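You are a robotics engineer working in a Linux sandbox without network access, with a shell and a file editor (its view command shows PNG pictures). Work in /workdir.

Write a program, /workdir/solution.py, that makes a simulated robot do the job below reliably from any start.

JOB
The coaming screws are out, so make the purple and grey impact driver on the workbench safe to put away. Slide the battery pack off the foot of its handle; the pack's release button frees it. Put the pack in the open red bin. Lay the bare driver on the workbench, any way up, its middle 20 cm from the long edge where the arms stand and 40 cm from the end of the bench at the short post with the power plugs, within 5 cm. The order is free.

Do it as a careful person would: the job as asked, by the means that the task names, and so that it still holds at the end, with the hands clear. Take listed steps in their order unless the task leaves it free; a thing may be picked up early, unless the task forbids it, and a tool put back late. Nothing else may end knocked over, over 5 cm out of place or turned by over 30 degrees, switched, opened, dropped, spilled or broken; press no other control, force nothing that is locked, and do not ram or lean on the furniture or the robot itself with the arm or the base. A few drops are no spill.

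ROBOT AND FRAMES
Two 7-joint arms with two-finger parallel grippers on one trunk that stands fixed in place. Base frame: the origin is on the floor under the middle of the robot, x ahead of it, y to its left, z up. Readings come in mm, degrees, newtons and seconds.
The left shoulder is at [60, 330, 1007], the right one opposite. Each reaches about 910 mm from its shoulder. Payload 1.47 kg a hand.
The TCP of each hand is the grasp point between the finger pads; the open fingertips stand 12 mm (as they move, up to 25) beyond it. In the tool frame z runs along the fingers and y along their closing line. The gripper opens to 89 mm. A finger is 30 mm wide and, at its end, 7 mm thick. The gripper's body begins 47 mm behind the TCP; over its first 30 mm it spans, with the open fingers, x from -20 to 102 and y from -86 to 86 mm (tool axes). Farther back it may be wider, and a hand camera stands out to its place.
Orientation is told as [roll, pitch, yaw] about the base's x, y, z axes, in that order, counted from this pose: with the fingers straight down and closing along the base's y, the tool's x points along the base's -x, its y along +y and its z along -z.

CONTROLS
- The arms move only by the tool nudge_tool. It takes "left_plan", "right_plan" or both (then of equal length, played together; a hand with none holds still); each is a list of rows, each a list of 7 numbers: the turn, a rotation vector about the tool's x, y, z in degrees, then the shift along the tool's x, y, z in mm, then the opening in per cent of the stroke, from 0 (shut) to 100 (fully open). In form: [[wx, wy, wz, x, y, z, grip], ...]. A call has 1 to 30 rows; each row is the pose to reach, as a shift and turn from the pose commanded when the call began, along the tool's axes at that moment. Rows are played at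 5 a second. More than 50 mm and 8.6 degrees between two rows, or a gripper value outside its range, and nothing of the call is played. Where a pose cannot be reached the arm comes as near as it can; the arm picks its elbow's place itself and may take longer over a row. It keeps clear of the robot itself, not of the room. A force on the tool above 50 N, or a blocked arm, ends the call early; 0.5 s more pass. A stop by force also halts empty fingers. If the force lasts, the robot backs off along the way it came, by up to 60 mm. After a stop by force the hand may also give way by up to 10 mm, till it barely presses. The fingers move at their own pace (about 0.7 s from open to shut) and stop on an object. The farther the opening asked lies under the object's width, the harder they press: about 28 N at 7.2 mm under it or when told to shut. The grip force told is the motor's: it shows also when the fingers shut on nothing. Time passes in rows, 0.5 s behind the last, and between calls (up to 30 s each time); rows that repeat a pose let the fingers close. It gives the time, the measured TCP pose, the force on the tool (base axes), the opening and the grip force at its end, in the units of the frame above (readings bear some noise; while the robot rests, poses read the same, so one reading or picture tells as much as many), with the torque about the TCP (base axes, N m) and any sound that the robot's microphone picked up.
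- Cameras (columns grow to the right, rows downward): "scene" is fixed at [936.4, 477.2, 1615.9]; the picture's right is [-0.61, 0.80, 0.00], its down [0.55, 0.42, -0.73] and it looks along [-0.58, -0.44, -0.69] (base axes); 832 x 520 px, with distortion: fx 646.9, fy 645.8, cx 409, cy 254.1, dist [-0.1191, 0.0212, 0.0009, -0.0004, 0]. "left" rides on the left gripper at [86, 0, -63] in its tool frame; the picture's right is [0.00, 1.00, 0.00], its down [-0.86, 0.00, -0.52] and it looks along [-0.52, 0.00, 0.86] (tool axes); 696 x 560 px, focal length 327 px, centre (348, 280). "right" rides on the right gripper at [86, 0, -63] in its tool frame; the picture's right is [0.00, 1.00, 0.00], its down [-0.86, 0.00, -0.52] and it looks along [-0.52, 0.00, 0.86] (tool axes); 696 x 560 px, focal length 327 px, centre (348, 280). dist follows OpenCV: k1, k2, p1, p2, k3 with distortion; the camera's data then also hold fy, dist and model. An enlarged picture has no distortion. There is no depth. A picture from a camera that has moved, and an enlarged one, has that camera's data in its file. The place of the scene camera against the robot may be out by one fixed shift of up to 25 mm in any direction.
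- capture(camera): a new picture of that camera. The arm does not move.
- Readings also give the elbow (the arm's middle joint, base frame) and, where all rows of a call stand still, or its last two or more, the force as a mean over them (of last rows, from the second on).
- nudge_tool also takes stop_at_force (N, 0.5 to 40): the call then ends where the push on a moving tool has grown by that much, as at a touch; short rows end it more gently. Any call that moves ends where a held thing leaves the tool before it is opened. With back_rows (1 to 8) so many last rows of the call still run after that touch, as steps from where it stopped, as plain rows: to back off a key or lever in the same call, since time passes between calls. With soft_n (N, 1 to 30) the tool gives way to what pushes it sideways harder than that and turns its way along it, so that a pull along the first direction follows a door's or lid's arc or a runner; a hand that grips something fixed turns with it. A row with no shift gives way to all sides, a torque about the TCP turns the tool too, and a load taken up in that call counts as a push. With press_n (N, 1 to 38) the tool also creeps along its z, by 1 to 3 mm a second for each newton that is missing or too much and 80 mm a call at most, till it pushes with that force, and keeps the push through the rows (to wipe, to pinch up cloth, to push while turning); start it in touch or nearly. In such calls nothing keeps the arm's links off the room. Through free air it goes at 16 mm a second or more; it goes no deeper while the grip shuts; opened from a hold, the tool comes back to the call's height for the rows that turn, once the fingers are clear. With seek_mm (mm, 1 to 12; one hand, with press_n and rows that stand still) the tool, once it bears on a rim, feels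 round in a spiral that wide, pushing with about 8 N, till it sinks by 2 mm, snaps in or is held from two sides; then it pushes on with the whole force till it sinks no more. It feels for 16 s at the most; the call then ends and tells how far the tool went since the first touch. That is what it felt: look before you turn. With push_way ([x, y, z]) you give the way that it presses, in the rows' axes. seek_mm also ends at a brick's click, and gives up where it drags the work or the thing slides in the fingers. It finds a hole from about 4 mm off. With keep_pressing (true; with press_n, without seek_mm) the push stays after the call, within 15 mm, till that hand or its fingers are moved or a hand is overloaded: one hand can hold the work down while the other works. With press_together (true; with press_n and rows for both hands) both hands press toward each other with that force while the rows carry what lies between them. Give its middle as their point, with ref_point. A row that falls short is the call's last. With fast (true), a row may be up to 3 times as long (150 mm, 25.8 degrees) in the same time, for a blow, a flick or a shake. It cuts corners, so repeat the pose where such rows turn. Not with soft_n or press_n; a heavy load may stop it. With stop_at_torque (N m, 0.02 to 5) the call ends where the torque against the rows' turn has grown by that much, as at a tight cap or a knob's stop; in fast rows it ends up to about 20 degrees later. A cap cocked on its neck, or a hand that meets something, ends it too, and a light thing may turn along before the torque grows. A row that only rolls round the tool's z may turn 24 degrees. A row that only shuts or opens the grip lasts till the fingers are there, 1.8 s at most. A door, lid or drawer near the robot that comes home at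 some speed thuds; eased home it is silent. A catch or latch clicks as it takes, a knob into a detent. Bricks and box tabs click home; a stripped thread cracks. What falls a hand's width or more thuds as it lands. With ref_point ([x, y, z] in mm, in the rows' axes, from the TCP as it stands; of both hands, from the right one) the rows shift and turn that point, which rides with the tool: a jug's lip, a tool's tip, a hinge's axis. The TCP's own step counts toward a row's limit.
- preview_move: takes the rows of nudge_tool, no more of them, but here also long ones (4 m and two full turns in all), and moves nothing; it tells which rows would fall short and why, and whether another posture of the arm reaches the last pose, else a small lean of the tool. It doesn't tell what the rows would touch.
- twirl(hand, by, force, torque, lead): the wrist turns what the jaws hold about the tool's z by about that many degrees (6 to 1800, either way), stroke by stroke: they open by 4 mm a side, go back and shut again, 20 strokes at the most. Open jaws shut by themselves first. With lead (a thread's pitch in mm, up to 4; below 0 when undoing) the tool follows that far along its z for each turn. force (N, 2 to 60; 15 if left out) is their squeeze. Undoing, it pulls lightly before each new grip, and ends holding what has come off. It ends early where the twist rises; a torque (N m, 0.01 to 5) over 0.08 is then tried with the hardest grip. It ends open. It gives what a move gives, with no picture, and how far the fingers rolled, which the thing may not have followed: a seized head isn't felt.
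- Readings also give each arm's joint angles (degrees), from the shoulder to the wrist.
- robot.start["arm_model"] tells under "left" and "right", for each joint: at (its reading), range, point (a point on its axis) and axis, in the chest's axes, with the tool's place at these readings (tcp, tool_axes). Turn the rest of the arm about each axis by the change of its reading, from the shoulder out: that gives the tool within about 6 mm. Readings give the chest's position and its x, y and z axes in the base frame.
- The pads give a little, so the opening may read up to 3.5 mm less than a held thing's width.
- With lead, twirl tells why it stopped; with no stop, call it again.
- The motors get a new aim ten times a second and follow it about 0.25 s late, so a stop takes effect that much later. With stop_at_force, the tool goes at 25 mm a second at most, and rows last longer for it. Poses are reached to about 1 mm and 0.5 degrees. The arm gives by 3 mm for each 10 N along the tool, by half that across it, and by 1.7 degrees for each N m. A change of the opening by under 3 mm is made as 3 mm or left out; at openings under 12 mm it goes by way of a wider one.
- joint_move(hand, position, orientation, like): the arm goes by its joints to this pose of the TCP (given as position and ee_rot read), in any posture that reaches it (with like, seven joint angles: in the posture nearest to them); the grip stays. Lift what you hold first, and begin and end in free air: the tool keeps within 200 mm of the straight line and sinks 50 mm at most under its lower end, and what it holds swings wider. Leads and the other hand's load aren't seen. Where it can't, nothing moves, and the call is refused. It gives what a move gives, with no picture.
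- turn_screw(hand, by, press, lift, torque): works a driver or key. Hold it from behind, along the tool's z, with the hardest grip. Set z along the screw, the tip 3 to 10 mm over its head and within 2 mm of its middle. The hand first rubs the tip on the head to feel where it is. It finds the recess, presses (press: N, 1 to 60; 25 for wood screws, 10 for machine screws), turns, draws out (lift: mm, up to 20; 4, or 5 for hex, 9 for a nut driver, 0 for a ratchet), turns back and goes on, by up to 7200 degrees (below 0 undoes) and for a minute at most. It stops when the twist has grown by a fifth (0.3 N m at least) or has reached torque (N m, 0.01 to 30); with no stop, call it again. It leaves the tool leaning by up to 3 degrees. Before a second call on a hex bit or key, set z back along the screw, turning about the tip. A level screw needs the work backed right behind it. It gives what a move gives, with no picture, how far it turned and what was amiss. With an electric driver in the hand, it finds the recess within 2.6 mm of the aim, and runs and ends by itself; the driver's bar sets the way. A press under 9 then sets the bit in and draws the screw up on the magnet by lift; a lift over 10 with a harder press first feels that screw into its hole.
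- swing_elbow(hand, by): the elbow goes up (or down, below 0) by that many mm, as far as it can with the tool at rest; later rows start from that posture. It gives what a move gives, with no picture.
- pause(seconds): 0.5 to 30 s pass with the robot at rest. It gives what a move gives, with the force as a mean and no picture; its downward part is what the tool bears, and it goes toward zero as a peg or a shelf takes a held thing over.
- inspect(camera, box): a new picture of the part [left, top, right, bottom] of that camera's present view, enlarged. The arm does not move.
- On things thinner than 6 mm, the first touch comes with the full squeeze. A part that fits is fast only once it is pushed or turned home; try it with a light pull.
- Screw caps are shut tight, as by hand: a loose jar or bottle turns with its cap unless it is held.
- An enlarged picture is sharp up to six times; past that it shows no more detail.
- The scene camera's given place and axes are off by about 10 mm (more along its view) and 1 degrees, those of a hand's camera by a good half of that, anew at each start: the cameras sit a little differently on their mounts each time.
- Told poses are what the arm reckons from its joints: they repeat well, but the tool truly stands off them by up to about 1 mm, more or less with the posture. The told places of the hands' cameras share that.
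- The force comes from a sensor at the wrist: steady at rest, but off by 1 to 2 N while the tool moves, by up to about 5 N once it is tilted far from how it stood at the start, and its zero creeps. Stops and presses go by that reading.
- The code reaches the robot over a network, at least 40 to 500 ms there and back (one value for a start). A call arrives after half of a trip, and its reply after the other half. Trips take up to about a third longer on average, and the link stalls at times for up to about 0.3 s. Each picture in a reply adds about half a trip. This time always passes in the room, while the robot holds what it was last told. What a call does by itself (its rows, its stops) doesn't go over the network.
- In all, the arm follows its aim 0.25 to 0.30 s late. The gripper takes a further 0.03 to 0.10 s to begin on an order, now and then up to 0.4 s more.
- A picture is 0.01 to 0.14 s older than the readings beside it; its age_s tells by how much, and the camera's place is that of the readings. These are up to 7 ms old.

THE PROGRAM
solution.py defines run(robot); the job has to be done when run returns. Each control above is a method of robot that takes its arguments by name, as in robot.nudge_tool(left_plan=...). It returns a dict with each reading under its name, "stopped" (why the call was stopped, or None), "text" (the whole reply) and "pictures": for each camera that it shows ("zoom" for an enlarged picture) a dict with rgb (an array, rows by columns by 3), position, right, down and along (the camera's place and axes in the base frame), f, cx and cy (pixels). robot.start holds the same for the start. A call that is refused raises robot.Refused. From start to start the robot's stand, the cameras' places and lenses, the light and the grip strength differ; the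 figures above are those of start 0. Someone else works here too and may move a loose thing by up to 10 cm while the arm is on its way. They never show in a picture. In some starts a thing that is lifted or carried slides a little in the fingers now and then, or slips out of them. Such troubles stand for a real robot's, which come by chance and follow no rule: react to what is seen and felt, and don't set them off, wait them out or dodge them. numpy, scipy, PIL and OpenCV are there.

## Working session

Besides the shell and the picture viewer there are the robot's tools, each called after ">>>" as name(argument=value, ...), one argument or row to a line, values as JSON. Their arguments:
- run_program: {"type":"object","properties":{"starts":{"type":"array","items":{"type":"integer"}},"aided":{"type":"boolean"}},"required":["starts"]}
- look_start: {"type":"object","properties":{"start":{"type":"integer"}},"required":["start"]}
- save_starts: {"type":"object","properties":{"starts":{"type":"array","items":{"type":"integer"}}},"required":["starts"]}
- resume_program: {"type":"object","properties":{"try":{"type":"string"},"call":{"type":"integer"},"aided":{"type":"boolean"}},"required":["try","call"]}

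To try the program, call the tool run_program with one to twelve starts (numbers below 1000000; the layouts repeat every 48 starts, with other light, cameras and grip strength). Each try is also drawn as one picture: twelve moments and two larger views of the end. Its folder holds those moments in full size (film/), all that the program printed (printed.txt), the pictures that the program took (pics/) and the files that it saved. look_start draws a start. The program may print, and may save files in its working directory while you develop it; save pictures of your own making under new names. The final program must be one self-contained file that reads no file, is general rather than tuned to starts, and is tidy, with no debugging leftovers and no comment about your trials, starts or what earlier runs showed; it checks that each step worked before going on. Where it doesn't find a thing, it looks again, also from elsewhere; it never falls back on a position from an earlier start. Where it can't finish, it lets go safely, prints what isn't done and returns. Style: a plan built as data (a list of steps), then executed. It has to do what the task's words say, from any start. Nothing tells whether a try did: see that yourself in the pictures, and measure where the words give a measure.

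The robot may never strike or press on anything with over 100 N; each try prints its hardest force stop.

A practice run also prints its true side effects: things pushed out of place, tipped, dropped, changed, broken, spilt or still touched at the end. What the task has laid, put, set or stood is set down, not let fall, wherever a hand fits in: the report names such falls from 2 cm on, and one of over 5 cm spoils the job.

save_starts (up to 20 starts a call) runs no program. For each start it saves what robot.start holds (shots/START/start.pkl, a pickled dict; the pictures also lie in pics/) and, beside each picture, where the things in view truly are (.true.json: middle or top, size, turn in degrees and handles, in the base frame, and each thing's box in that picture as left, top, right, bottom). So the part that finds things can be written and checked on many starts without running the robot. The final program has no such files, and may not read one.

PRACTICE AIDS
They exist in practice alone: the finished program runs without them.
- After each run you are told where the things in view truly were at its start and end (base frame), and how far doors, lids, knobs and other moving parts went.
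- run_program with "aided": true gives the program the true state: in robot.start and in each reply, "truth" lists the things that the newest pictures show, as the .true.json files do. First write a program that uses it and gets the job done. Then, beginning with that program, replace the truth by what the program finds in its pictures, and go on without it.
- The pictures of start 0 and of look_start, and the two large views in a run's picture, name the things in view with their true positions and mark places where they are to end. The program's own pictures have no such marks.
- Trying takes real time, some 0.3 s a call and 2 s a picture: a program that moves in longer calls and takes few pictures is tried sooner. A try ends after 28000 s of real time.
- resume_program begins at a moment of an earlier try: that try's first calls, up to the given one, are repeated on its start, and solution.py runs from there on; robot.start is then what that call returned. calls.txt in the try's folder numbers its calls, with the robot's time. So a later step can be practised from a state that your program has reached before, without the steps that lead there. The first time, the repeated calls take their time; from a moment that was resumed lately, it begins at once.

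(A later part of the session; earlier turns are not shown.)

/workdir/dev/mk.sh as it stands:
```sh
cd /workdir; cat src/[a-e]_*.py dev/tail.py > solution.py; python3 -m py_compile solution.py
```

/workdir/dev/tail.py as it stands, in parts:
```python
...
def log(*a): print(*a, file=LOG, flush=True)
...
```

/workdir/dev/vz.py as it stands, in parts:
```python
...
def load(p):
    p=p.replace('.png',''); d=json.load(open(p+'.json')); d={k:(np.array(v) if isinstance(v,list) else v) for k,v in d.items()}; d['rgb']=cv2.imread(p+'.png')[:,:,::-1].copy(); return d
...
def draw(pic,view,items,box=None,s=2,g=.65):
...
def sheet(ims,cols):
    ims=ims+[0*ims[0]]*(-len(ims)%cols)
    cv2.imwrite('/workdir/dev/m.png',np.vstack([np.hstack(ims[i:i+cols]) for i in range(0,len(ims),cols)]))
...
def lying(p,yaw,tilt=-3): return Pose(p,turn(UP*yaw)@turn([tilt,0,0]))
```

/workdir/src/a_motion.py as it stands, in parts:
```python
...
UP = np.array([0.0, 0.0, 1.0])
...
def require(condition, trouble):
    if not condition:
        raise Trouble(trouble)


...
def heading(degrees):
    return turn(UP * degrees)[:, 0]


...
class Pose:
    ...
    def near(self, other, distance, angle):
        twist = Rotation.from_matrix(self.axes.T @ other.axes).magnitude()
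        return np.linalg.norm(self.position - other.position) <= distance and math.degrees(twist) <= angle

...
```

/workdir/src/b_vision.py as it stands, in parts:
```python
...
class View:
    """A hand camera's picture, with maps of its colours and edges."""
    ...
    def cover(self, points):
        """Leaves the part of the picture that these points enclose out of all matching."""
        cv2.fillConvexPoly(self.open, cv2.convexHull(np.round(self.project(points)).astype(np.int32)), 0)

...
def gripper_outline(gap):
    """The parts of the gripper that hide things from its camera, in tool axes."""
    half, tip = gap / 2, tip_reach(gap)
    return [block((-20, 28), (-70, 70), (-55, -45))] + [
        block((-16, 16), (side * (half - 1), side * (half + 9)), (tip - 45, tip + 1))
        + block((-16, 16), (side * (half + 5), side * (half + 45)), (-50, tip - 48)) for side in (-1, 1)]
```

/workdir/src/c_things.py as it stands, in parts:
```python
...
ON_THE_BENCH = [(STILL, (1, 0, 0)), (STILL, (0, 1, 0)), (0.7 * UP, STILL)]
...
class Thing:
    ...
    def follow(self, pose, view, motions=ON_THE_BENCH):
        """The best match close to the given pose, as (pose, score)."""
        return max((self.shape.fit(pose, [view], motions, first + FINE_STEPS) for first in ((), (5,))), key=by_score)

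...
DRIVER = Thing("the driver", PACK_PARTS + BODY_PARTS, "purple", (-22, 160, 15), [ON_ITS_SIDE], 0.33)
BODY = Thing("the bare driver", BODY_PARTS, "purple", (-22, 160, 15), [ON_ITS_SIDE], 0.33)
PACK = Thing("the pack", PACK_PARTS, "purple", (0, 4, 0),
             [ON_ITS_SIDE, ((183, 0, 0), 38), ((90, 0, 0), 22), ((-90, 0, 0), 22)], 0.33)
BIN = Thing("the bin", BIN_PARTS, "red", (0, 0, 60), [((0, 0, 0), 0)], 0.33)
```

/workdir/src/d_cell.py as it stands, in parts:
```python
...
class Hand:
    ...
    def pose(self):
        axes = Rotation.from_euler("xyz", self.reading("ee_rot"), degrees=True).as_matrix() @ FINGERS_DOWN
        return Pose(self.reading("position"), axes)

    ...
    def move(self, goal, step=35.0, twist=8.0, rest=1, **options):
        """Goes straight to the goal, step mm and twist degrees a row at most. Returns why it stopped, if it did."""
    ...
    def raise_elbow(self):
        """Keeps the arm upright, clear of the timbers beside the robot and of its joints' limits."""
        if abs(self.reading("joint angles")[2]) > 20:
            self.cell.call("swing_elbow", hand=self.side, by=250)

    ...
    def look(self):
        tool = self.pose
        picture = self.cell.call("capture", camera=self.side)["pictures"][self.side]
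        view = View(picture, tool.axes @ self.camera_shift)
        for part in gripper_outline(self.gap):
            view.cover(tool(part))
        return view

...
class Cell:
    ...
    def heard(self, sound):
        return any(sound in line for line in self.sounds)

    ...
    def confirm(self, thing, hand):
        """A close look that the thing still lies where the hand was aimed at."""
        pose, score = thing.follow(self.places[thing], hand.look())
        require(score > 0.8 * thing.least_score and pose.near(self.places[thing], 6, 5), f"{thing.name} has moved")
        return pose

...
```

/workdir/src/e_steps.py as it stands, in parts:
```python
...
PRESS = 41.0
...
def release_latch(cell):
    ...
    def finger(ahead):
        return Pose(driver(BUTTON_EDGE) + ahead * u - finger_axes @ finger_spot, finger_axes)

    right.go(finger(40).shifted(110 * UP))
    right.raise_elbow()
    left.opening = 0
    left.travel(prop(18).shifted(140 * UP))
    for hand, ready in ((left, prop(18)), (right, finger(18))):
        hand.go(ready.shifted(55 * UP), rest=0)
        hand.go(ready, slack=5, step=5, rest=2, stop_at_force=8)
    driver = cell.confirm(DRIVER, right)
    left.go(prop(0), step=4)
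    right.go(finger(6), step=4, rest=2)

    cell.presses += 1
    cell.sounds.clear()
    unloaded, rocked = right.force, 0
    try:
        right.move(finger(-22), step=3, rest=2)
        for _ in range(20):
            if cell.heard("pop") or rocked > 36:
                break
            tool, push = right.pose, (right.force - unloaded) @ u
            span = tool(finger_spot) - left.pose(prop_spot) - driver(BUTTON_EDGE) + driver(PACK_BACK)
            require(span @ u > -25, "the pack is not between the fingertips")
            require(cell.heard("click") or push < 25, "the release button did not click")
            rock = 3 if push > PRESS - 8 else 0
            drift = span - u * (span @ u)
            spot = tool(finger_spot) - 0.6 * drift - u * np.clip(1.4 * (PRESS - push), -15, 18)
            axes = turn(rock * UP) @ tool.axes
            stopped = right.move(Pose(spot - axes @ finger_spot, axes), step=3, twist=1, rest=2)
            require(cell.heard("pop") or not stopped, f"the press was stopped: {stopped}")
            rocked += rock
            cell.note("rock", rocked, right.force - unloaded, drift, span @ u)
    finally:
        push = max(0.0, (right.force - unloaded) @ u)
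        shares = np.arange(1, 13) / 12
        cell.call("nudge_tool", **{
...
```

```bash
cd /workdir; cat runs/024_start1/log.txt | sed -e 's/array//; s/  */ /g; s/F \[[^]]*\] g//' | cut -c1-130 | grep -v -e search -e rock
```

```text
3 swing r [ 354. -169. 1180.] yaw 0  88.7 q [ 55 -25 -18 104 -8 100 -143] elb [ 28 -403 1294] 
7 nudge r [ 480. -251. 1170.] yaw -110  88.7 q [ 33 -7 -20 90 -2 96 -57] elb [ 81 -338 1304] 
9 nudge r [ 460. -349. 1170.] yaw -140  88.7 q [ 25 -13 -23 96 -5 96 -38] elb [ 52 -357 1303] 
10 swing r [ 460. -349. 1170.] yaw -140  88.7 q [ 25 -13 -23 96 -5 96 -38] elb [ 52 -357 1303] 
 * bench [ 338. -648. 800.] 0.5 0.34 [ 3. -8. 0.]
15 nudge r [ 446. -318. 852.] yaw -140  88.7 q [ 27 -6 -25 144 -4 42 -36] elb [ 85 -342 1303] 
20 nudge r [ 446. -318. 813.] yaw -140  88.7 q [ 27 0 -25 146 0 34 -39] elb [ 114 -328 1300] stopped in row 19 (right hand): the f
22 nudge r [ 445. -318. 996.] yaw -140  88.7 q [ 25 -19 -21 130 -7 68 -32] elb [ 25 -367 1300] 
23 swing r [ 445. -318. 996.] yaw -140  88.7 q [ 25 -19 -21 130 -7 68 -32] elb [ 25 -366 1300] 
27 nudge r [ 380. -149. 1120.] yaw 0  88.7 q [ 58 -22 -22 112 -8 89 -142] elb [ 40 -397 1296] 
29 swing r [ 381. -149. 1121.] yaw 0  88.7 q [ 58 -22 -22 112 -8 89 -142] elb [ 41 -396 1297] 
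36 nudge l [ 540. 360. 1121.] yaw 230  88.7 q [ 9 2 -13 90 1 89 46] elb [ 122 332 1298] 
40 swing r [ 381. -149. 1121.] yaw 0  88.7 q [ 58 -22 -22 112 -8 89 -142] elb [ 41 -396 1297] 
42 nudge r [ 547. -11. 1004.] yaw -51  88.7 q [ 54 23 -27 83 10 76 -103] elb [ 172 -216 1258] 
43 swing r [ 547. -11. 1004.] yaw -51  88.7 q [ 54 23 -27 83 10 76 -103] elb [ 171 -216 1258] 
 follow #6 the driver 0.48 (([620., -52., 839.]), 44) err u 0.8 v 1.2 yaw 0.5 tilt 87
47 swing r [ 547. -11. 1004.] yaw -51  88.7 q [ 54 23 -27 83 10 76 -103] elb [ 171 -216 1258] 
48 nudge r [ 552. -11. 1005.] yaw -50  88.7 q [ 53 24 -27 81 11 78 -104] elb [ 177 -213 1254] 
49 swing r [ 552. -11. 1006.] yaw -50  88.7 q [ 53 24 -27 81 11 78 -104] elb [ 177 -213 1254] 
 follow #7 the driver 0.47 (([619., -52., 839.]), 44) err u -0.6 v 1.4 yaw -0.1 tilt 87
53 nudge r [551. -10. 904.] yaw -50  88.7 q [ 53 27 -24 94 12 62 -104] elb [ 183 -203 1246] 
 follow #8 the driver 0.43 (([621., -54., 839.]), 44) err u 0.2 v -1.1 yaw 0.3 tilt 87
58 nudge r [551. -11. 835.] yaw -50  88.7 q [ 53 32 -24 98 15 53 -106] elb [ 196 -185 1229] 
60 nudge r [551. -11. 835.] yaw -50  45.2 q [ 53 32 -23 98 15 53 -106] elb [ 197 -185 1228] 
62 nudge r [550. -11. 850.] yaw -50  45.2 q [ 53 31 -23 97 15 55 -106] elb [ 194 -190 1233] 
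65 nudge r [ 562. -145. 847.] yaw -51  45.2 q [ 46 23 -28 111 14 50 -119] elb [ 186 -235 1259] 
71 nudge r [ 562. -145. 847.] yaw -214  45.2 q [ 70 34 -57 110 34 55 31] elb [ 165 -170 1235] 
74 nudge r [ 562. -146. 835.] yaw -215  45.2 q [ 69 35 -55 110 35 54 31] elb [ 169 -167 1231] 
77 nudge r [ 561. -146. 834.] yaw -215  66.7 q [ 69 35 -55 110 35 54 32] elb [ 168 -167 1231] 
79 nudge r [ 561. -146. 881.] yaw -215  66.7 q [ 72 30 -59 108 30 59 34] elb [ 157 -183 1247] 
80 nudge r [ 561. -146. 996.] yaw -215  88.7 q [ 76 23 -66 98 22 73 40] elb [ 139 -212 1269] 
 follow #9 the bin 0.51 (([477., 294., 801.]), 90) err u -6.3 v -7.5 yaw -0.2 tilt 0
84 swing r [ 561. -146. 996.] yaw -215  88.7 q [ 42 12 -25 99 5 70 51] elb [ 154 -273 1284] 
85 nudge r [ 561. -145. 1005.] yaw -214  88.7 q [ 42 12 -25 96 6 73 51] elb [ 156 -272 1283] 
86 swing r [ 561. -145. 1005.] yaw -214  88.7 q [ 42 12 -25 96 6 73 51] elb [ 156 -272 1283] 
 follow #10 the driver 0.48 (([ 487., -127., 839.]), -120) err u -1.3 v 5.5 yaw -0.3 tilt 87
90 nudge r [ 462. -194. 983.] yaw -202  88.7 q [ 41 -25 -32 144 26 40 14] elb [ 16 -405 1292] 
91 swing r [ 462. -194. 983.] yaw -202  88.7 q [ 28 -22 -19 144 34 43 9] elb [ 12 -375 1297] 
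95 nudge l [532. -42. 999.] yaw 237  0.0 q [ 28 10 7 106 15 44 84] elb [ 149 275 1286] 
96 nudge l [533. -42. 916.] yaw 237  0.0 q [ 28 16 8 113 17 32 80] elb [ 172 262 1274] 
100 nudge l [532. -43. 860.] yaw 237  0.0 q [ 28 22 9 115 19 24 77] elb [ 194 250 1261] 
101 nudge r [ 474. -175. 929.] yaw -202  88.7 q [ 33 -13 -21 145 44 35 0] elb [ 54 -356 1303] 
105 nudge r [ 473. -175. 874.] yaw -202  88.7 q [ 35 -5 -22 146 59 31 -14] elb [ 89 -334 1303] 
 follow #11 the driver 0.46 (([ 486., -131., 839.]), -116) err u 2.7 v 6.4 yaw 4.3 tilt 87
108 nudge l [519. -58. 860.] yaw 238  0.0 q [ 30 21 9 116 19 24 80] elb [ 189 245 1261] 
110 nudge r [ 483. -171. 874.] yaw -202  88.7 q [ 36 -3 -22 144 59 32 -15] elb [ 98 -327 1302] 
113 nudge r [ 495. -152. 873.] yaw -203  89.3 q [ 37 0 -21 140 59 31 -11] elb [ 111 -315 1300] 
116 nudge r [ 504. -143. 872.] yaw -203  89.3 q [ 37 2 -20 138 58 31 -8] elb [ 119 -308 1298] 
118 nudge r [ 512. -132. 871.] yaw -203  88.7 q [ 38 4 -20 136 57 30 -6] elb [ 127 -301 1296] stopped in row 8 (right hand): the f
122 nudge l [536. -31. 860.] yaw 239  0.0 q [ 28 21 8 116 19 24 78] elb [ 191 252 1263] 
122 nudge r [ 495. -158. 871.] yaw -203  88.7 q [ 36 0 -21 140 56 31 -9] elb [ 111 -316 1300] 
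123 nudge r [ 495. -159. 996.] yaw -203  88.7 q [ 31 -14 -18 135 32 44 16] elb [ 48 -356 1303] 
125 nudge l [536. -30. 996.] yaw 239  0.0 q [ 28 10 6 107 14 44 85] elb [ 146 277 1287] 
128 nudge l [ 541. 359. 1122.] yaw 230  88.7 q [ 8 2 -11 90 0 89 46] elb [ 121 332 1298] 
130 nudge r [ 564. -146. 1004.] yaw -210  88.7 q [ 31 12 -12 97 3 72 48] elb [ 160 -283 1283] 
 follow #12 the bare driver 0.44 (([ 502., -108., 839.]), -118) err u 5.7 v 4.3 yaw 2.0 tilt 87
 follow #13 the pack 0.52 (([ 500., -113., 839.]), -117) err u -1.2 v 7.0 yaw 0.7 tilt 86
 * offset 5.635601121442159
134 nudge r [ 580. -127. 1006.] yaw -213  88.7 q [ 32 17 -12 90 4 74 52] elb [ 179 -270 1273] 
 follow #14 the bare driver 0.48 (([ 507., -103., 839.]), -120) err u -0.8 v 6.1 yaw -0.4 tilt 87
137 nudge r [ 584. -124. 906.] yaw -215  88.7 q [ 31 21 -11 100 5 59 53] elb [ 196 -259 1262] 
 follow #15 the bare driver 0.44 (([ 502., -108., 839.]), -118) err u 6.0 v 3.5 yaw 2.1 tilt 87
139 nudge r [ 584. -124. 906.] yaw -215  88.7 q [ 31 21 -11 100 5 59 53] elb [ 196 -259 1262] 
141 nudge r [ 584. -125. 955.] yaw -215  88.7 q [ 31 18 -12 96 4 66 54] elb [ 187 -265 1269] 
142 nudge r [ 584. -125. 996.] yaw -215  88.7 q [ 31 17 -11 90 4 72 54] elb [ 182 -269 1271] 
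145 nudge r [ 541. -361. 1120.] yaw -230  88.7 q [ 18 2 -22 90 1 89 45] elb [ 122 -331 1298] 
146 swing r [ 541. -360. 1120.] yaw -230  88.7 q [ 18 2 -22 90 1 89 45] elb [ 122 -331 1298] 
147 swing r [ 541. -360. 1120.] yaw -230  88.7 q [ 18 2 -22 90 1 89 45] elb [ 122 -331 1298] 
150 nudge r [ 584. -125. 1004.] yaw -215  88.4 q [ 32 17 -13 89 4 74 54] elb [ 181 -267 1271] 
 follow #16 the bare driver 0.48 (([ 507., -103., 839.]), -120) err u -0.5 v 5.5 yaw -0.4 tilt 87
 follow #17 the pack 0.51 (([ 498., -118., 839.]), -118) err u 3.8 v 7.3 yaw 0.1 tilt 86
 * offset 16.981166037701893
 follow #18 the bare driver 0.48 (([ 507., -103., 839.]), -120) err u -0.5 v 5.5 yaw -0.4 tilt 87
155 nudge r [ 583. -126. 905.] yaw -215  88.7 q [ 32 21 -12 101 5 59 53] elb [ 195 -259 1262] 
 follow #19 the bare driver 0.45 (([ 504., -103., 839.]), -120) err u 0.6 v 2.7 yaw 0.3 tilt 87
160 nudge r [ 583. -124. 835.] yaw -215  88.7 q [ 31 26 -11 105 6 50 52] elb [ 216 -247 1246] 
162 nudge r [ 583. -124. 835.] yaw -215  45.2 q [ 31 26 -11 105 6 49 52] elb [ 216 -247 1246] 
165 nudge r [606. -98. 835.] yaw -215  45.2 q [ 32 32 -10 96 7 53 54] elb [ 235 -233 1228] 
168 nudge r [642. -87. 836.] yaw -215  45.2 q [ 30 39 -10 84 7 58 53] elb [ 260 -225 1201] 
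169 nudge r [642. -86. 837.] yaw -215  66.7 q [ 30 39 -10 84 7 58 53] elb [ 259 -226 1202] 
171 nudge r [642. -87. 887.] yaw -215  66.7 q [ 30 36 -10 81 7 64 53] elb [ 249 -231 1214] 
172 nudge r [642. -86. 995.] yaw -215  88.7 q [ 29 33 -10 67 6 80 54] elb [ 243 -239 1223] 
174 nudge r [ 637. -90. 1006.] yaw -215  88.7 q [ 30 30 -10 71 5 78 55] elb [ 230 -244 1236] 
 follow #20 the bare driver 0.48 (([567., -65., 839.]), -121) err u -1.9 v 6.1 yaw -0.8 tilt 87
 follow #21 the pack 0.17 (([547., -78., 839.]), -136) err u -54.0 v 32.0 yaw -18.0 tilt 86
 follow #22 the pack 0.56 (([ 498., -115., 839.]), -121) err u 1.3 v 6.6 yaw -3.4 tilt 86
 * offset 85.26961466318203
 follow #23 the bare driver 0.48 (([567., -65., 839.]), -121) err u -1.5 v 6.3 yaw -0.8 tilt 87
 follow #24 the pack 0.17 (([547., -78., 839.]), -136) err u -54.1 v 32.2 yaw -18.1 tilt 86
 follow #25 the pack 0.56 (([ 499., -115., 839.]), -122) err u 1.1 v 6.9 yaw -3.7 tilt 86
 * offset 84.71025562893058
184 nudge l [ 413. 298. 1058.] yaw 180  88.7 q [ 16 -40 -8 142 -10 59 13] elb [ -82 379 1264] 
 follow #26 the bin 0.48 (([469., 297., 801.]), 90) err u -2.9 v 0.5 yaw -0.2 tilt 0
 * purple []
189 nudge r [ 540. -360. 1120.] yaw -230  88.7 q [ 17 2 -21 90 1 88 46] elb [ 120 -332 1299] 
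190 swing r [ 540. -360. 1119.] yaw -230  88.7 q [ 17 2 -21 90 0 88 46] elb [ 120 -331 1299] 
194 nudge l [ 528. -66. 1034.] yaw 58  88.7 q [ 35 27 -3 72 21 82 -92] elb [ 209 228 1244] 
 follow #28 the pack 0.59 (([ 492., -110., 839.]), -118) err u 0.0 v -1.3 yaw -0.5 tilt 86
198 nudge l [503. -90. 935.] yaw 62  88.7 q [ 41 27 -5 89 23 64 -92] elb [ 197 217 1246] 
 follow #29 the pack 0.57 (([ 493., -110., 839.]), -118) err u -0.8 v -0.6 yaw -0.5 tilt 86
203 nudge l [ 492. -111. 865.] yaw 62  88.7 q [ 42 32 -3 93 24 54 -93] elb [ 208 199 1229] 
205 nudge l [ 493. -111. 866.] yaw 62  44.4 q [ 42 32 -3 93 24 54 -93] elb [ 208 199 1229] 
208 nudge l [ 492. -110. 1025.] yaw 62  44.1 q [ 42 25 -5 77 21 76 -85] elb [ 189 218 1251] 
 * weight [ 0.6 -0.5 -2.5] 44.1
212 nudge l [ 415. 303. 1027.] yaw 180  44.1 q [ 18 -40 -11 146 -12 55 14] elb [ -77 386 1265] 
 follow #30 the bin 0.44 (([469., 292., 801.]), 90) err u -7.9 v 0.5 yaw -0.2 tilt 0
216 nudge l [ 470. 297. 1024.] yaw 180  44.1 q [ 19 -28 -12 139 -10 50 13] elb [ -21 370 1291] 
222 nudge l [469. 297. 882.] yaw 180  44.1 q [ 17 -14 -14 154 -12 22 14] elb [ 42 349 1304] 
225 nudge l [470. 297. 870.] yaw 180  44.1 q [ 17 -12 -14 154 -12 19 14] elb [ 52 345 1304] stopped in row 10 (left hand): the for
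 * down [0.2 0.1 1.3] [ 0.6 0. -1.9]
227 nudge l [470. 297. 870.] yaw 180  66.4 q [ 17 -12 -14 154 -12 19 14] elb [ 52 345 1304] 
230 nudge l [ 469. 297. 1000.] yaw 180  66.4 q [ 18 -26 -11 142 -10 46 12] elb [ -18 365 1292] 
232 nudge l [ 405. 298. 1057.] yaw 180  88.4 q [ 17 -42 -8 143 -9 60 13] elb [ -90 382 1259] 
 follow #31 the bin 0.47 (([469., 292., 801.]), 90) err u -8.3 v 0.5 yaw -0.2 tilt 0
 * purple [(4416, ([20., -4., 45.])), (575, array([-24., 8., 45.]))]
235 swing r [ 540. -360. 1119.] yaw -230  88.7 q [ 17 2 -21 90 0 88 46] elb [ 120 -331 1299] 
238 nudge r [ 637. -89. 1004.] yaw -215  88.7 q [28 29 -8 72 4 77 56] elb [ 230 -247 1237] 
 follow #33 the bare driver 0.48 (([567., -65., 839.]), -121) err u -1.5 v 6.3 yaw -0.8 tilt 87
 follow #34 the bare driver 0.48 (([567., -65., 839.]), -121) err u -1.5 v 6.3 yaw -0.8 tilt 87
242 nudge r [641. -88. 905.] yaw -215  88.7 q [28 32 -8 83 4 62 55] elb [ 241 -241 1226] 
 follow #35 the bare driver 0.42 (([566., -64., 839.]), -121) err u -2.1 v 5.3 yaw -0.8 tilt 87
247 nudge r [643. -87. 835.] yaw -215  88.7 q [28 38 -7 87 6 54 54] elb [ 258 -233 1208] 
249 nudge r [643. -88. 835.] yaw -216  45.2 q [28 38 -7 87 6 54 55] elb [ 257 -233 1208] 
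250 nudge r [644. -87. 850.] yaw -216  45.2 q [28 36 -7 86 6 55 55] elb [ 254 -235 1212] 
254 nudge r [ 521. -221. 847.] yaw -216  45.2 q [ 24 9 -10 128 3 41 46] elb [ 154 -299 1288] 
255 nudge r [ 521. -221. 846.] yaw -216  45.2 q [ 23 9 -10 128 4 41 46] elb [ 153 -300 1288] 
257 nudge r [ 521. -220. 835.] yaw -216  45.2 q [ 23 11 -10 128 4 39 46] elb [ 160 -297 1285] 
260 nudge r [ 521. -220. 835.] yaw -216  66.7 q [ 23 11 -10 128 4 39 46] elb [ 160 -297 1285] 
262 nudge r [ 520. -222. 882.] yaw -215  66.7 q [ 23 5 -10 126 2 46 47] elb [ 135 -308 1294] 
263 nudge r [ 520. -222. 996.] yaw -215  88.7 q [ 23 -2 -10 116 0 64 48] elb [ 100 -323 1302] 
265 nudge r [ 521. -220. 1005.] yaw -215  88.7 q [ 23 0 -10 111 0 70 49] elb [ 109 -318 1300] 
 follow #36 the bare driver 0.47 (([ 444., -198., 839.]), -121) err u -1.2 v 6.1 yaw -0.6 tilt 87
268 nudge r [ 540. -361. 1121.] yaw -230  88.7 q [ 14 2 -18 90 1 89 46] elb [ 121 -332 1298] 
270 nudge l [ 540. 360. 1121.] yaw 230  88.4 q [ 8 2 -11 90 0 89 46] elb [ 121 332 1298] 
```

```bash
cd /workdir && grep -E -A12 "^108 " runs/024_start1/log.txt | sed -e 's/q \[[^]]*\] elb \[[^]]*\]//' | cut -c1-330; cat > dev/sh.py <<'E'
exec(open('/workdir/dev/vz.py').read())
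def shots(run):
    S=pickle.load(open(glob.glob(f'/workdir/runs/{run}*/shots.pkl')[0],'rb'))
    for s in S: s['pic']['rgb']=cv2.imdecode(s['pic']['rgb'],1)
    return S
def sview(s,shift=None):
    T=Pose(*s['tool']); v=View(s['pic'],T.axes@(s['shift'] if shift is None else shift))
    for part in gripper_outline(s['gap']): v.cover(T(part))
    return v
def tpose(s,name):
    T=s['truth']
    if name=='the bare driver':
        t=T['impact driver']; u=heading(t['yaw']); p=np.array(t['centre'])+4.6*u-101.8*np.cross(UP,u); p[2]=838; return lying(p,t['yaw'])
    if name=='the bin':
        t=T['parts bin']; p=np.array(t['centre']); p[2]=800; return lying(p,t['yaw']+270,0)
    t=T['battery pack']; return lying(np.array(t['centre']),t['yaw'])
TH={t.name:t for t in (DRIVER,BODY,PACK,BIN)}
E
cat > dev/t4.py <<'E'
exec(open('/workdir/dev/sh.py').read())
S=shots('024'); ims=[]
for i in (7,10,11):
    s=S[i]; v=sview(s)
    for po in (Pose(*s['uses'][-1][2]), tpose(s,'the driver')):
        ims.append(draw(s['pic'],v,[(DRIVER.shape,po)],box=(150,0,650,400) if i<11 else (120,0,620,400),s=1.5 and 2)[::1,::1])
ims=[cv2.resize(i,None,fx=.75,fy=.75,interpolation=cv2.INTER_AREA) for i in ims]
sheet(ims,2)
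E
python dev/t4.py
```

```text
108 nudge l [519. -58. 860.] yaw 238 F [2.4 1.4 1.5] g 0.0  
110 nudge r [ 483. -171.  874.] yaw -202 F [-0.3  1.1  1. ] g 88.7  
113 nudge r [ 495. -152.  873.] yaw -203 F [-7.7 -8.   4.3] g 89.3  
116 nudge r [ 504. -143.  872.] yaw -203 F [-11.1 -18.2   4.1] g 89.3  
  * rock 0 [-10.8 -19.3   3.1] [-0.4  0.2 -0.3] -10.280988975930109
118 nudge r [ 512. -132.  871.] yaw -203 F [-1.1 -0.9  1.3] g 88.7  stopped in row 8 (right hand): the force on the tool passed its limit at 50 N (the readings are from after the stop); the commanded pose is now the me heard: pop
  * rock 0 [-0.8 -2.   0.3] [ 1.2 -0.7 -0.7] -11.529095008887646
122 nudge l [536. -31. 860.] yaw 239 F [ 0.9 -0.9  1.6] g 0.0  
122 nudge r [ 495. -158.  871.] yaw -203 F [-0.2  1.2  1.2] g 88.7  
123 nudge r [ 495. -159.  996.] yaw -203 F [-0.3  1.3  0.8] g 88.7  
125 nudge l [536. -30. 996.] yaw 239 F [ 0.9 -0.7  0.8] g 0.0  
128 nudge l [ 541.  359. 1122.] yaw 230 F [ 0.6 -0.3  0. ] g 88.7  
130 nudge r [ 564. -146. 1004.] yaw -210 F [-0.2  0.1 -0.2] g 88.7  
```

View /workdir/dev/m.png

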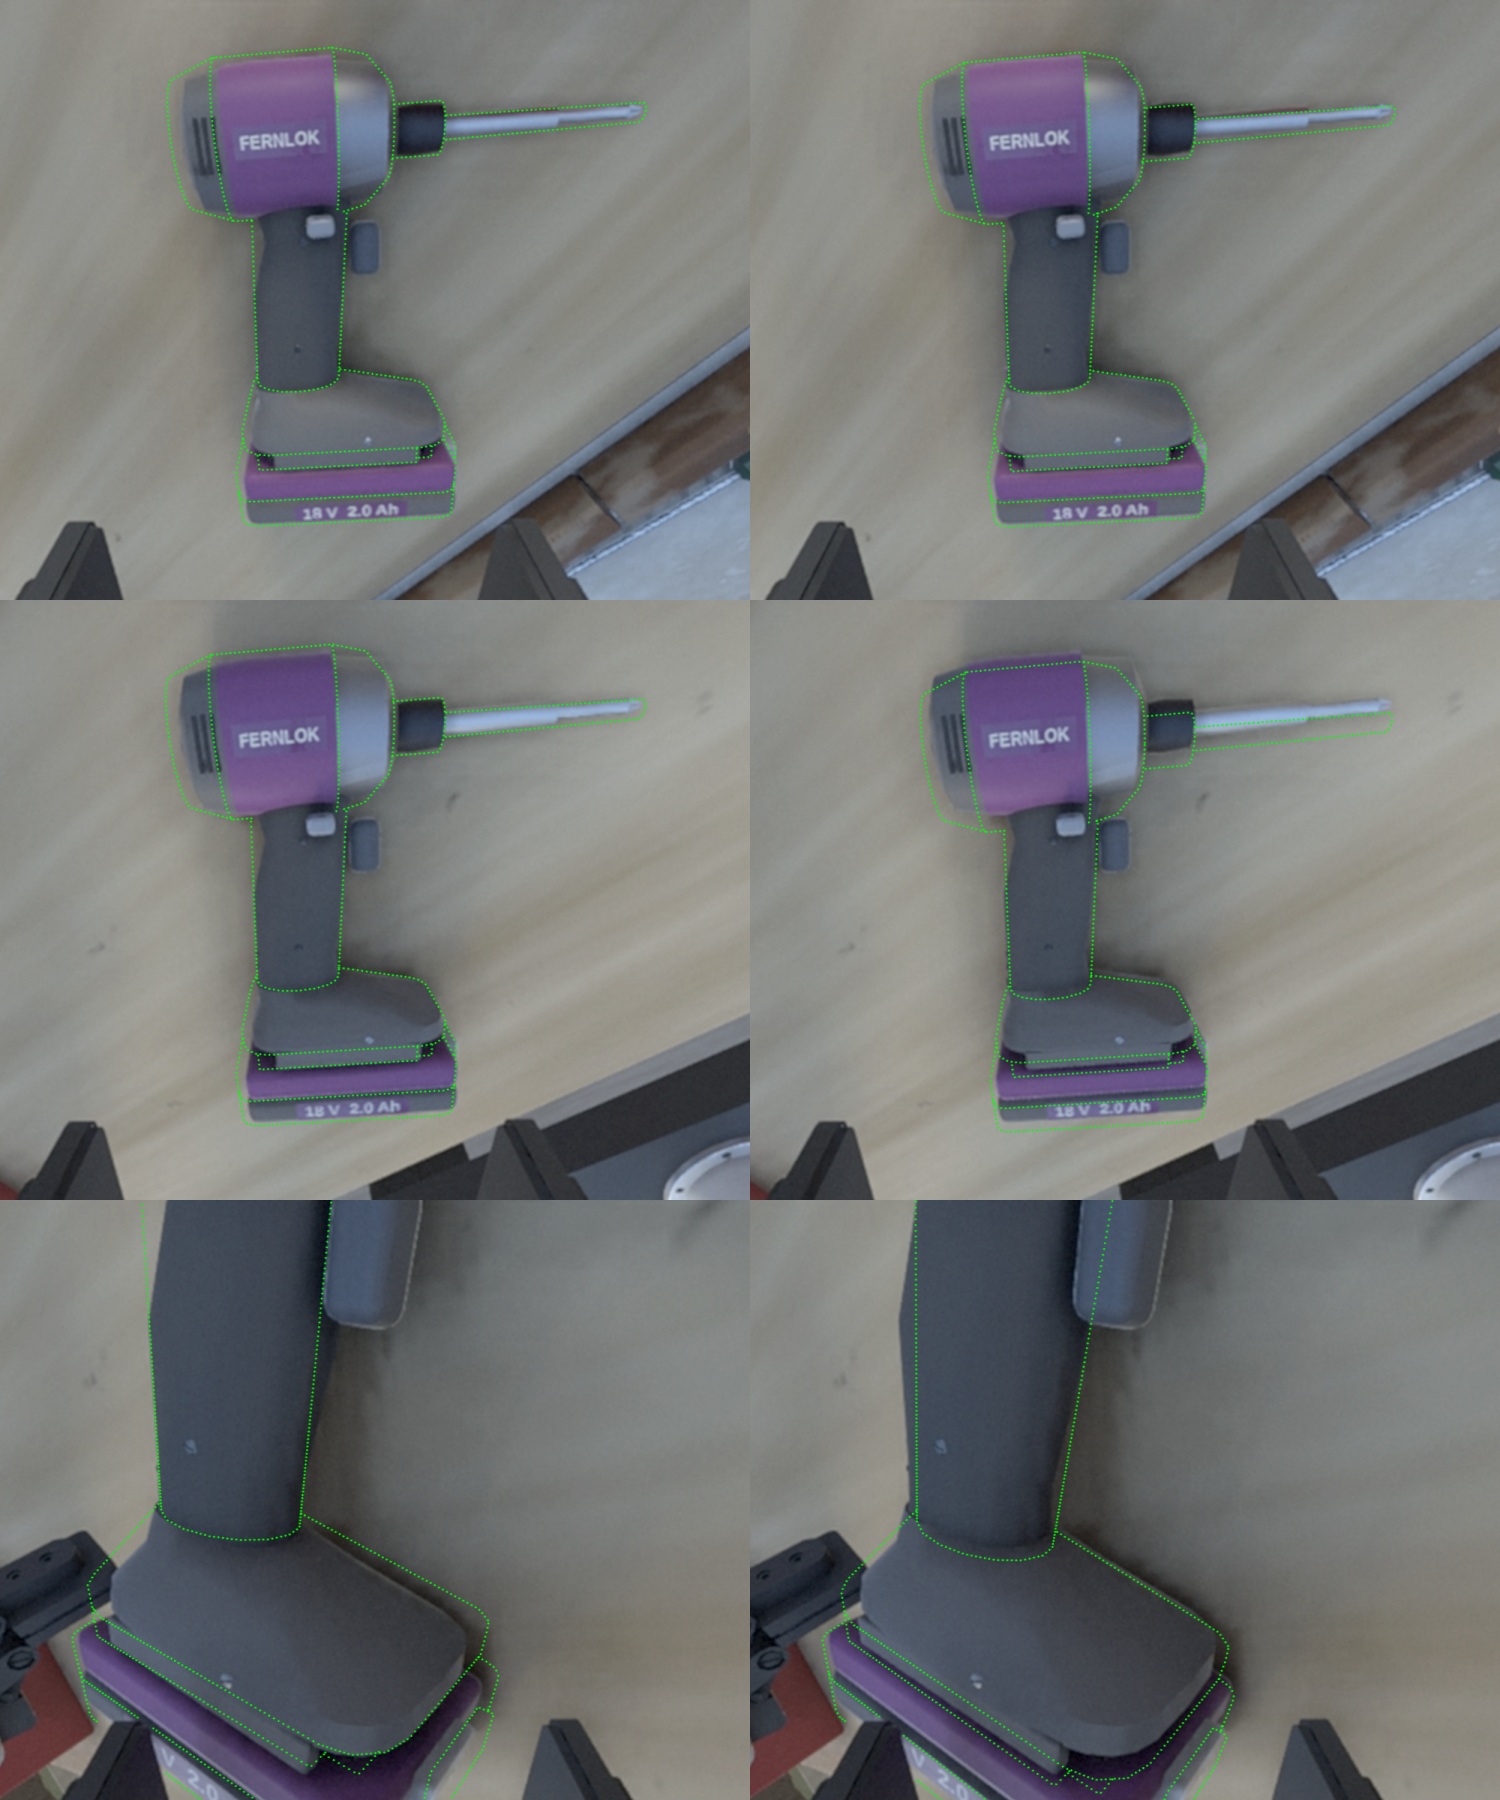

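```bash
cd /workdir
cat > dev/t5.py <<'E'
exec(open('/workdir/dev/sh.py').read())
A=shots('023');B=shots('024')
for k in ('battery pack','impact driver'): print({a:b for a,b in B[7]['truth'][k].items() if a!='box'})
print([ (k,v.get('size'),v.get('centre')) for k,v in A[9]['truth'].items() if 'driver ' in k])
def g(s,box,sc): 
    im=np.uint8(255*(s['pic']['rgb'][:,:,::-1]/255.)**.55)[box[1]:box[3],box[0]:box[2]]
    return cv2.resize(im,(800,640),interpolation=cv2.INTER_CUBIC)
sheet([g(A[11],(0,0,696,560),1),g(B[11],(110,200,560,560),1),g(A[8],(0,0,696,560),1),g(A[24],(100,40,600,440),1)],2)
E
python dev/t5.py
```

```text
{'name': 'battery pack', 'centre': [620.0, -53.0, 838.0], 'size': [114.0, 76.0, 44.0], 'yaw': 44.0, 'tilt': 87, 'foot_top_z': [799.0, 877.0]}
{'name': 'impact driver', 'centre': [546.0, 17.0, 832.0], 'size': [114.0, 70.0, 178.0], 'yaw': 44.0, 'tilt': 87, 'foot_top_z': [793.0, 872.0]}
[('impact driver direction switch', None, [625.0, 35.0, 835.0]), ('impact driver trigger', None, [650.0, 39.0, 832.0]), ('impact driver pack release button', None, [759.0, -11.0, 838.0]), ('impact driver chuck', None, [646.0, 100.0, 829.0])]
```

View /workdir/dev/m.png

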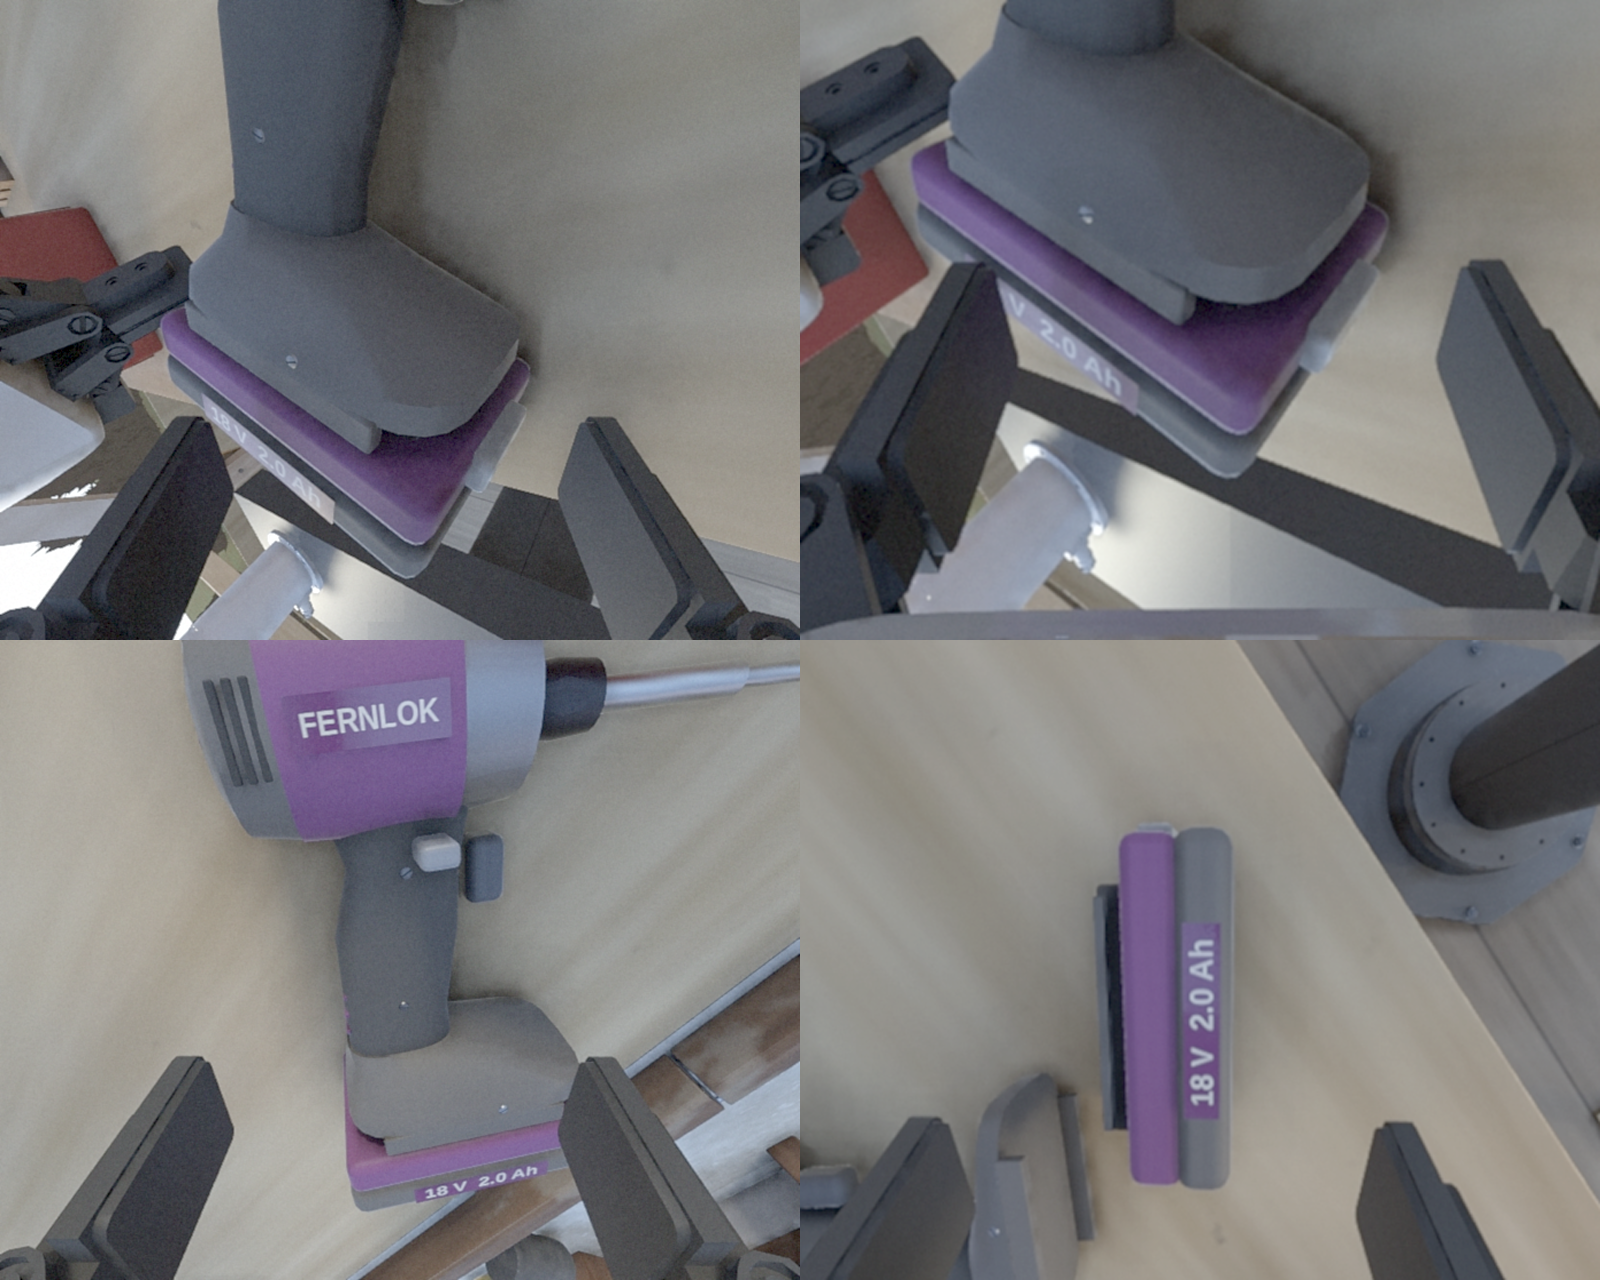

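```bash
cd /workdir && python - <<'E'
p='src/e_steps.py'; s=open(p).read()
s=s.replace('''            require(cell.heard("click") or push < 25, "the release button did not click")
            rock = 3 if push > PRESS - 8 else 0
            drift = span - u * (span @ u)
            spot = tool(finger_spot) - 0.6 * drift - u * np.clip(1.4 * (PRESS - push), -15, 18)
''','''            require(cell.heard("click") or push < 16, "the release button did not click")
            rock = 3 if push > PRESS - 8 else 0
            drift = span - u * (span @ u)
            spot = tool(finger_spot) - 0.6 * drift - u * np.clip(1.4 * (PRESS - push), -15, 18 if cell.heard("click") else 6)
''').replace("right.move(finger(-22), step=3, rest=2)","right.move(finger(-16), step=3, rest=2)").replace("for _ in range(20):\n            if cell.heard","for _ in range(24):\n            if cell.heard")
s=s.replace("driver = cell.confirm(DRIVER, right)","driver = cell.confirm(DRIVER, right)")
open(p,'w').write(s)
p='src/d_cell.py'; s=open(p).read()
s=s.replace("thing.follow(self.places[thing], hand.look())\n        require(score > 0.8 * thing.least_score and pose.near(self.places[thing], 6, 5)","thing.follow(self.places[thing], hand.look(), ON_THE_BENCH[:2])\n        require(score > 0.8 * thing.least_score and pose.near(self.places[thing], 9, 5)")
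s=s.replace('''[2]) > 20:''','''[2]) > 32:''')
open(p,'w').write(s)
E
sh dev/mk.sh; cat > dev/lg.sh <<'E'
#!/bin/sh
# usage: lg.sh run pattern
for d in /workdir/runs/$1*; do echo "== $d"; sed -e 's/array//g; s/q \[[^]]*\] elb \[[^]]*\]//; s/  */ /g; s/stopped in row/STOP/; s/: the force on the tool//; s/; the commanded pose[^h]*//' $d/log.txt | grep -E "$2" | cut -c1-${3:-150}; done
E
chmod +x dev/lg.sh
```

```text
(no output)
```

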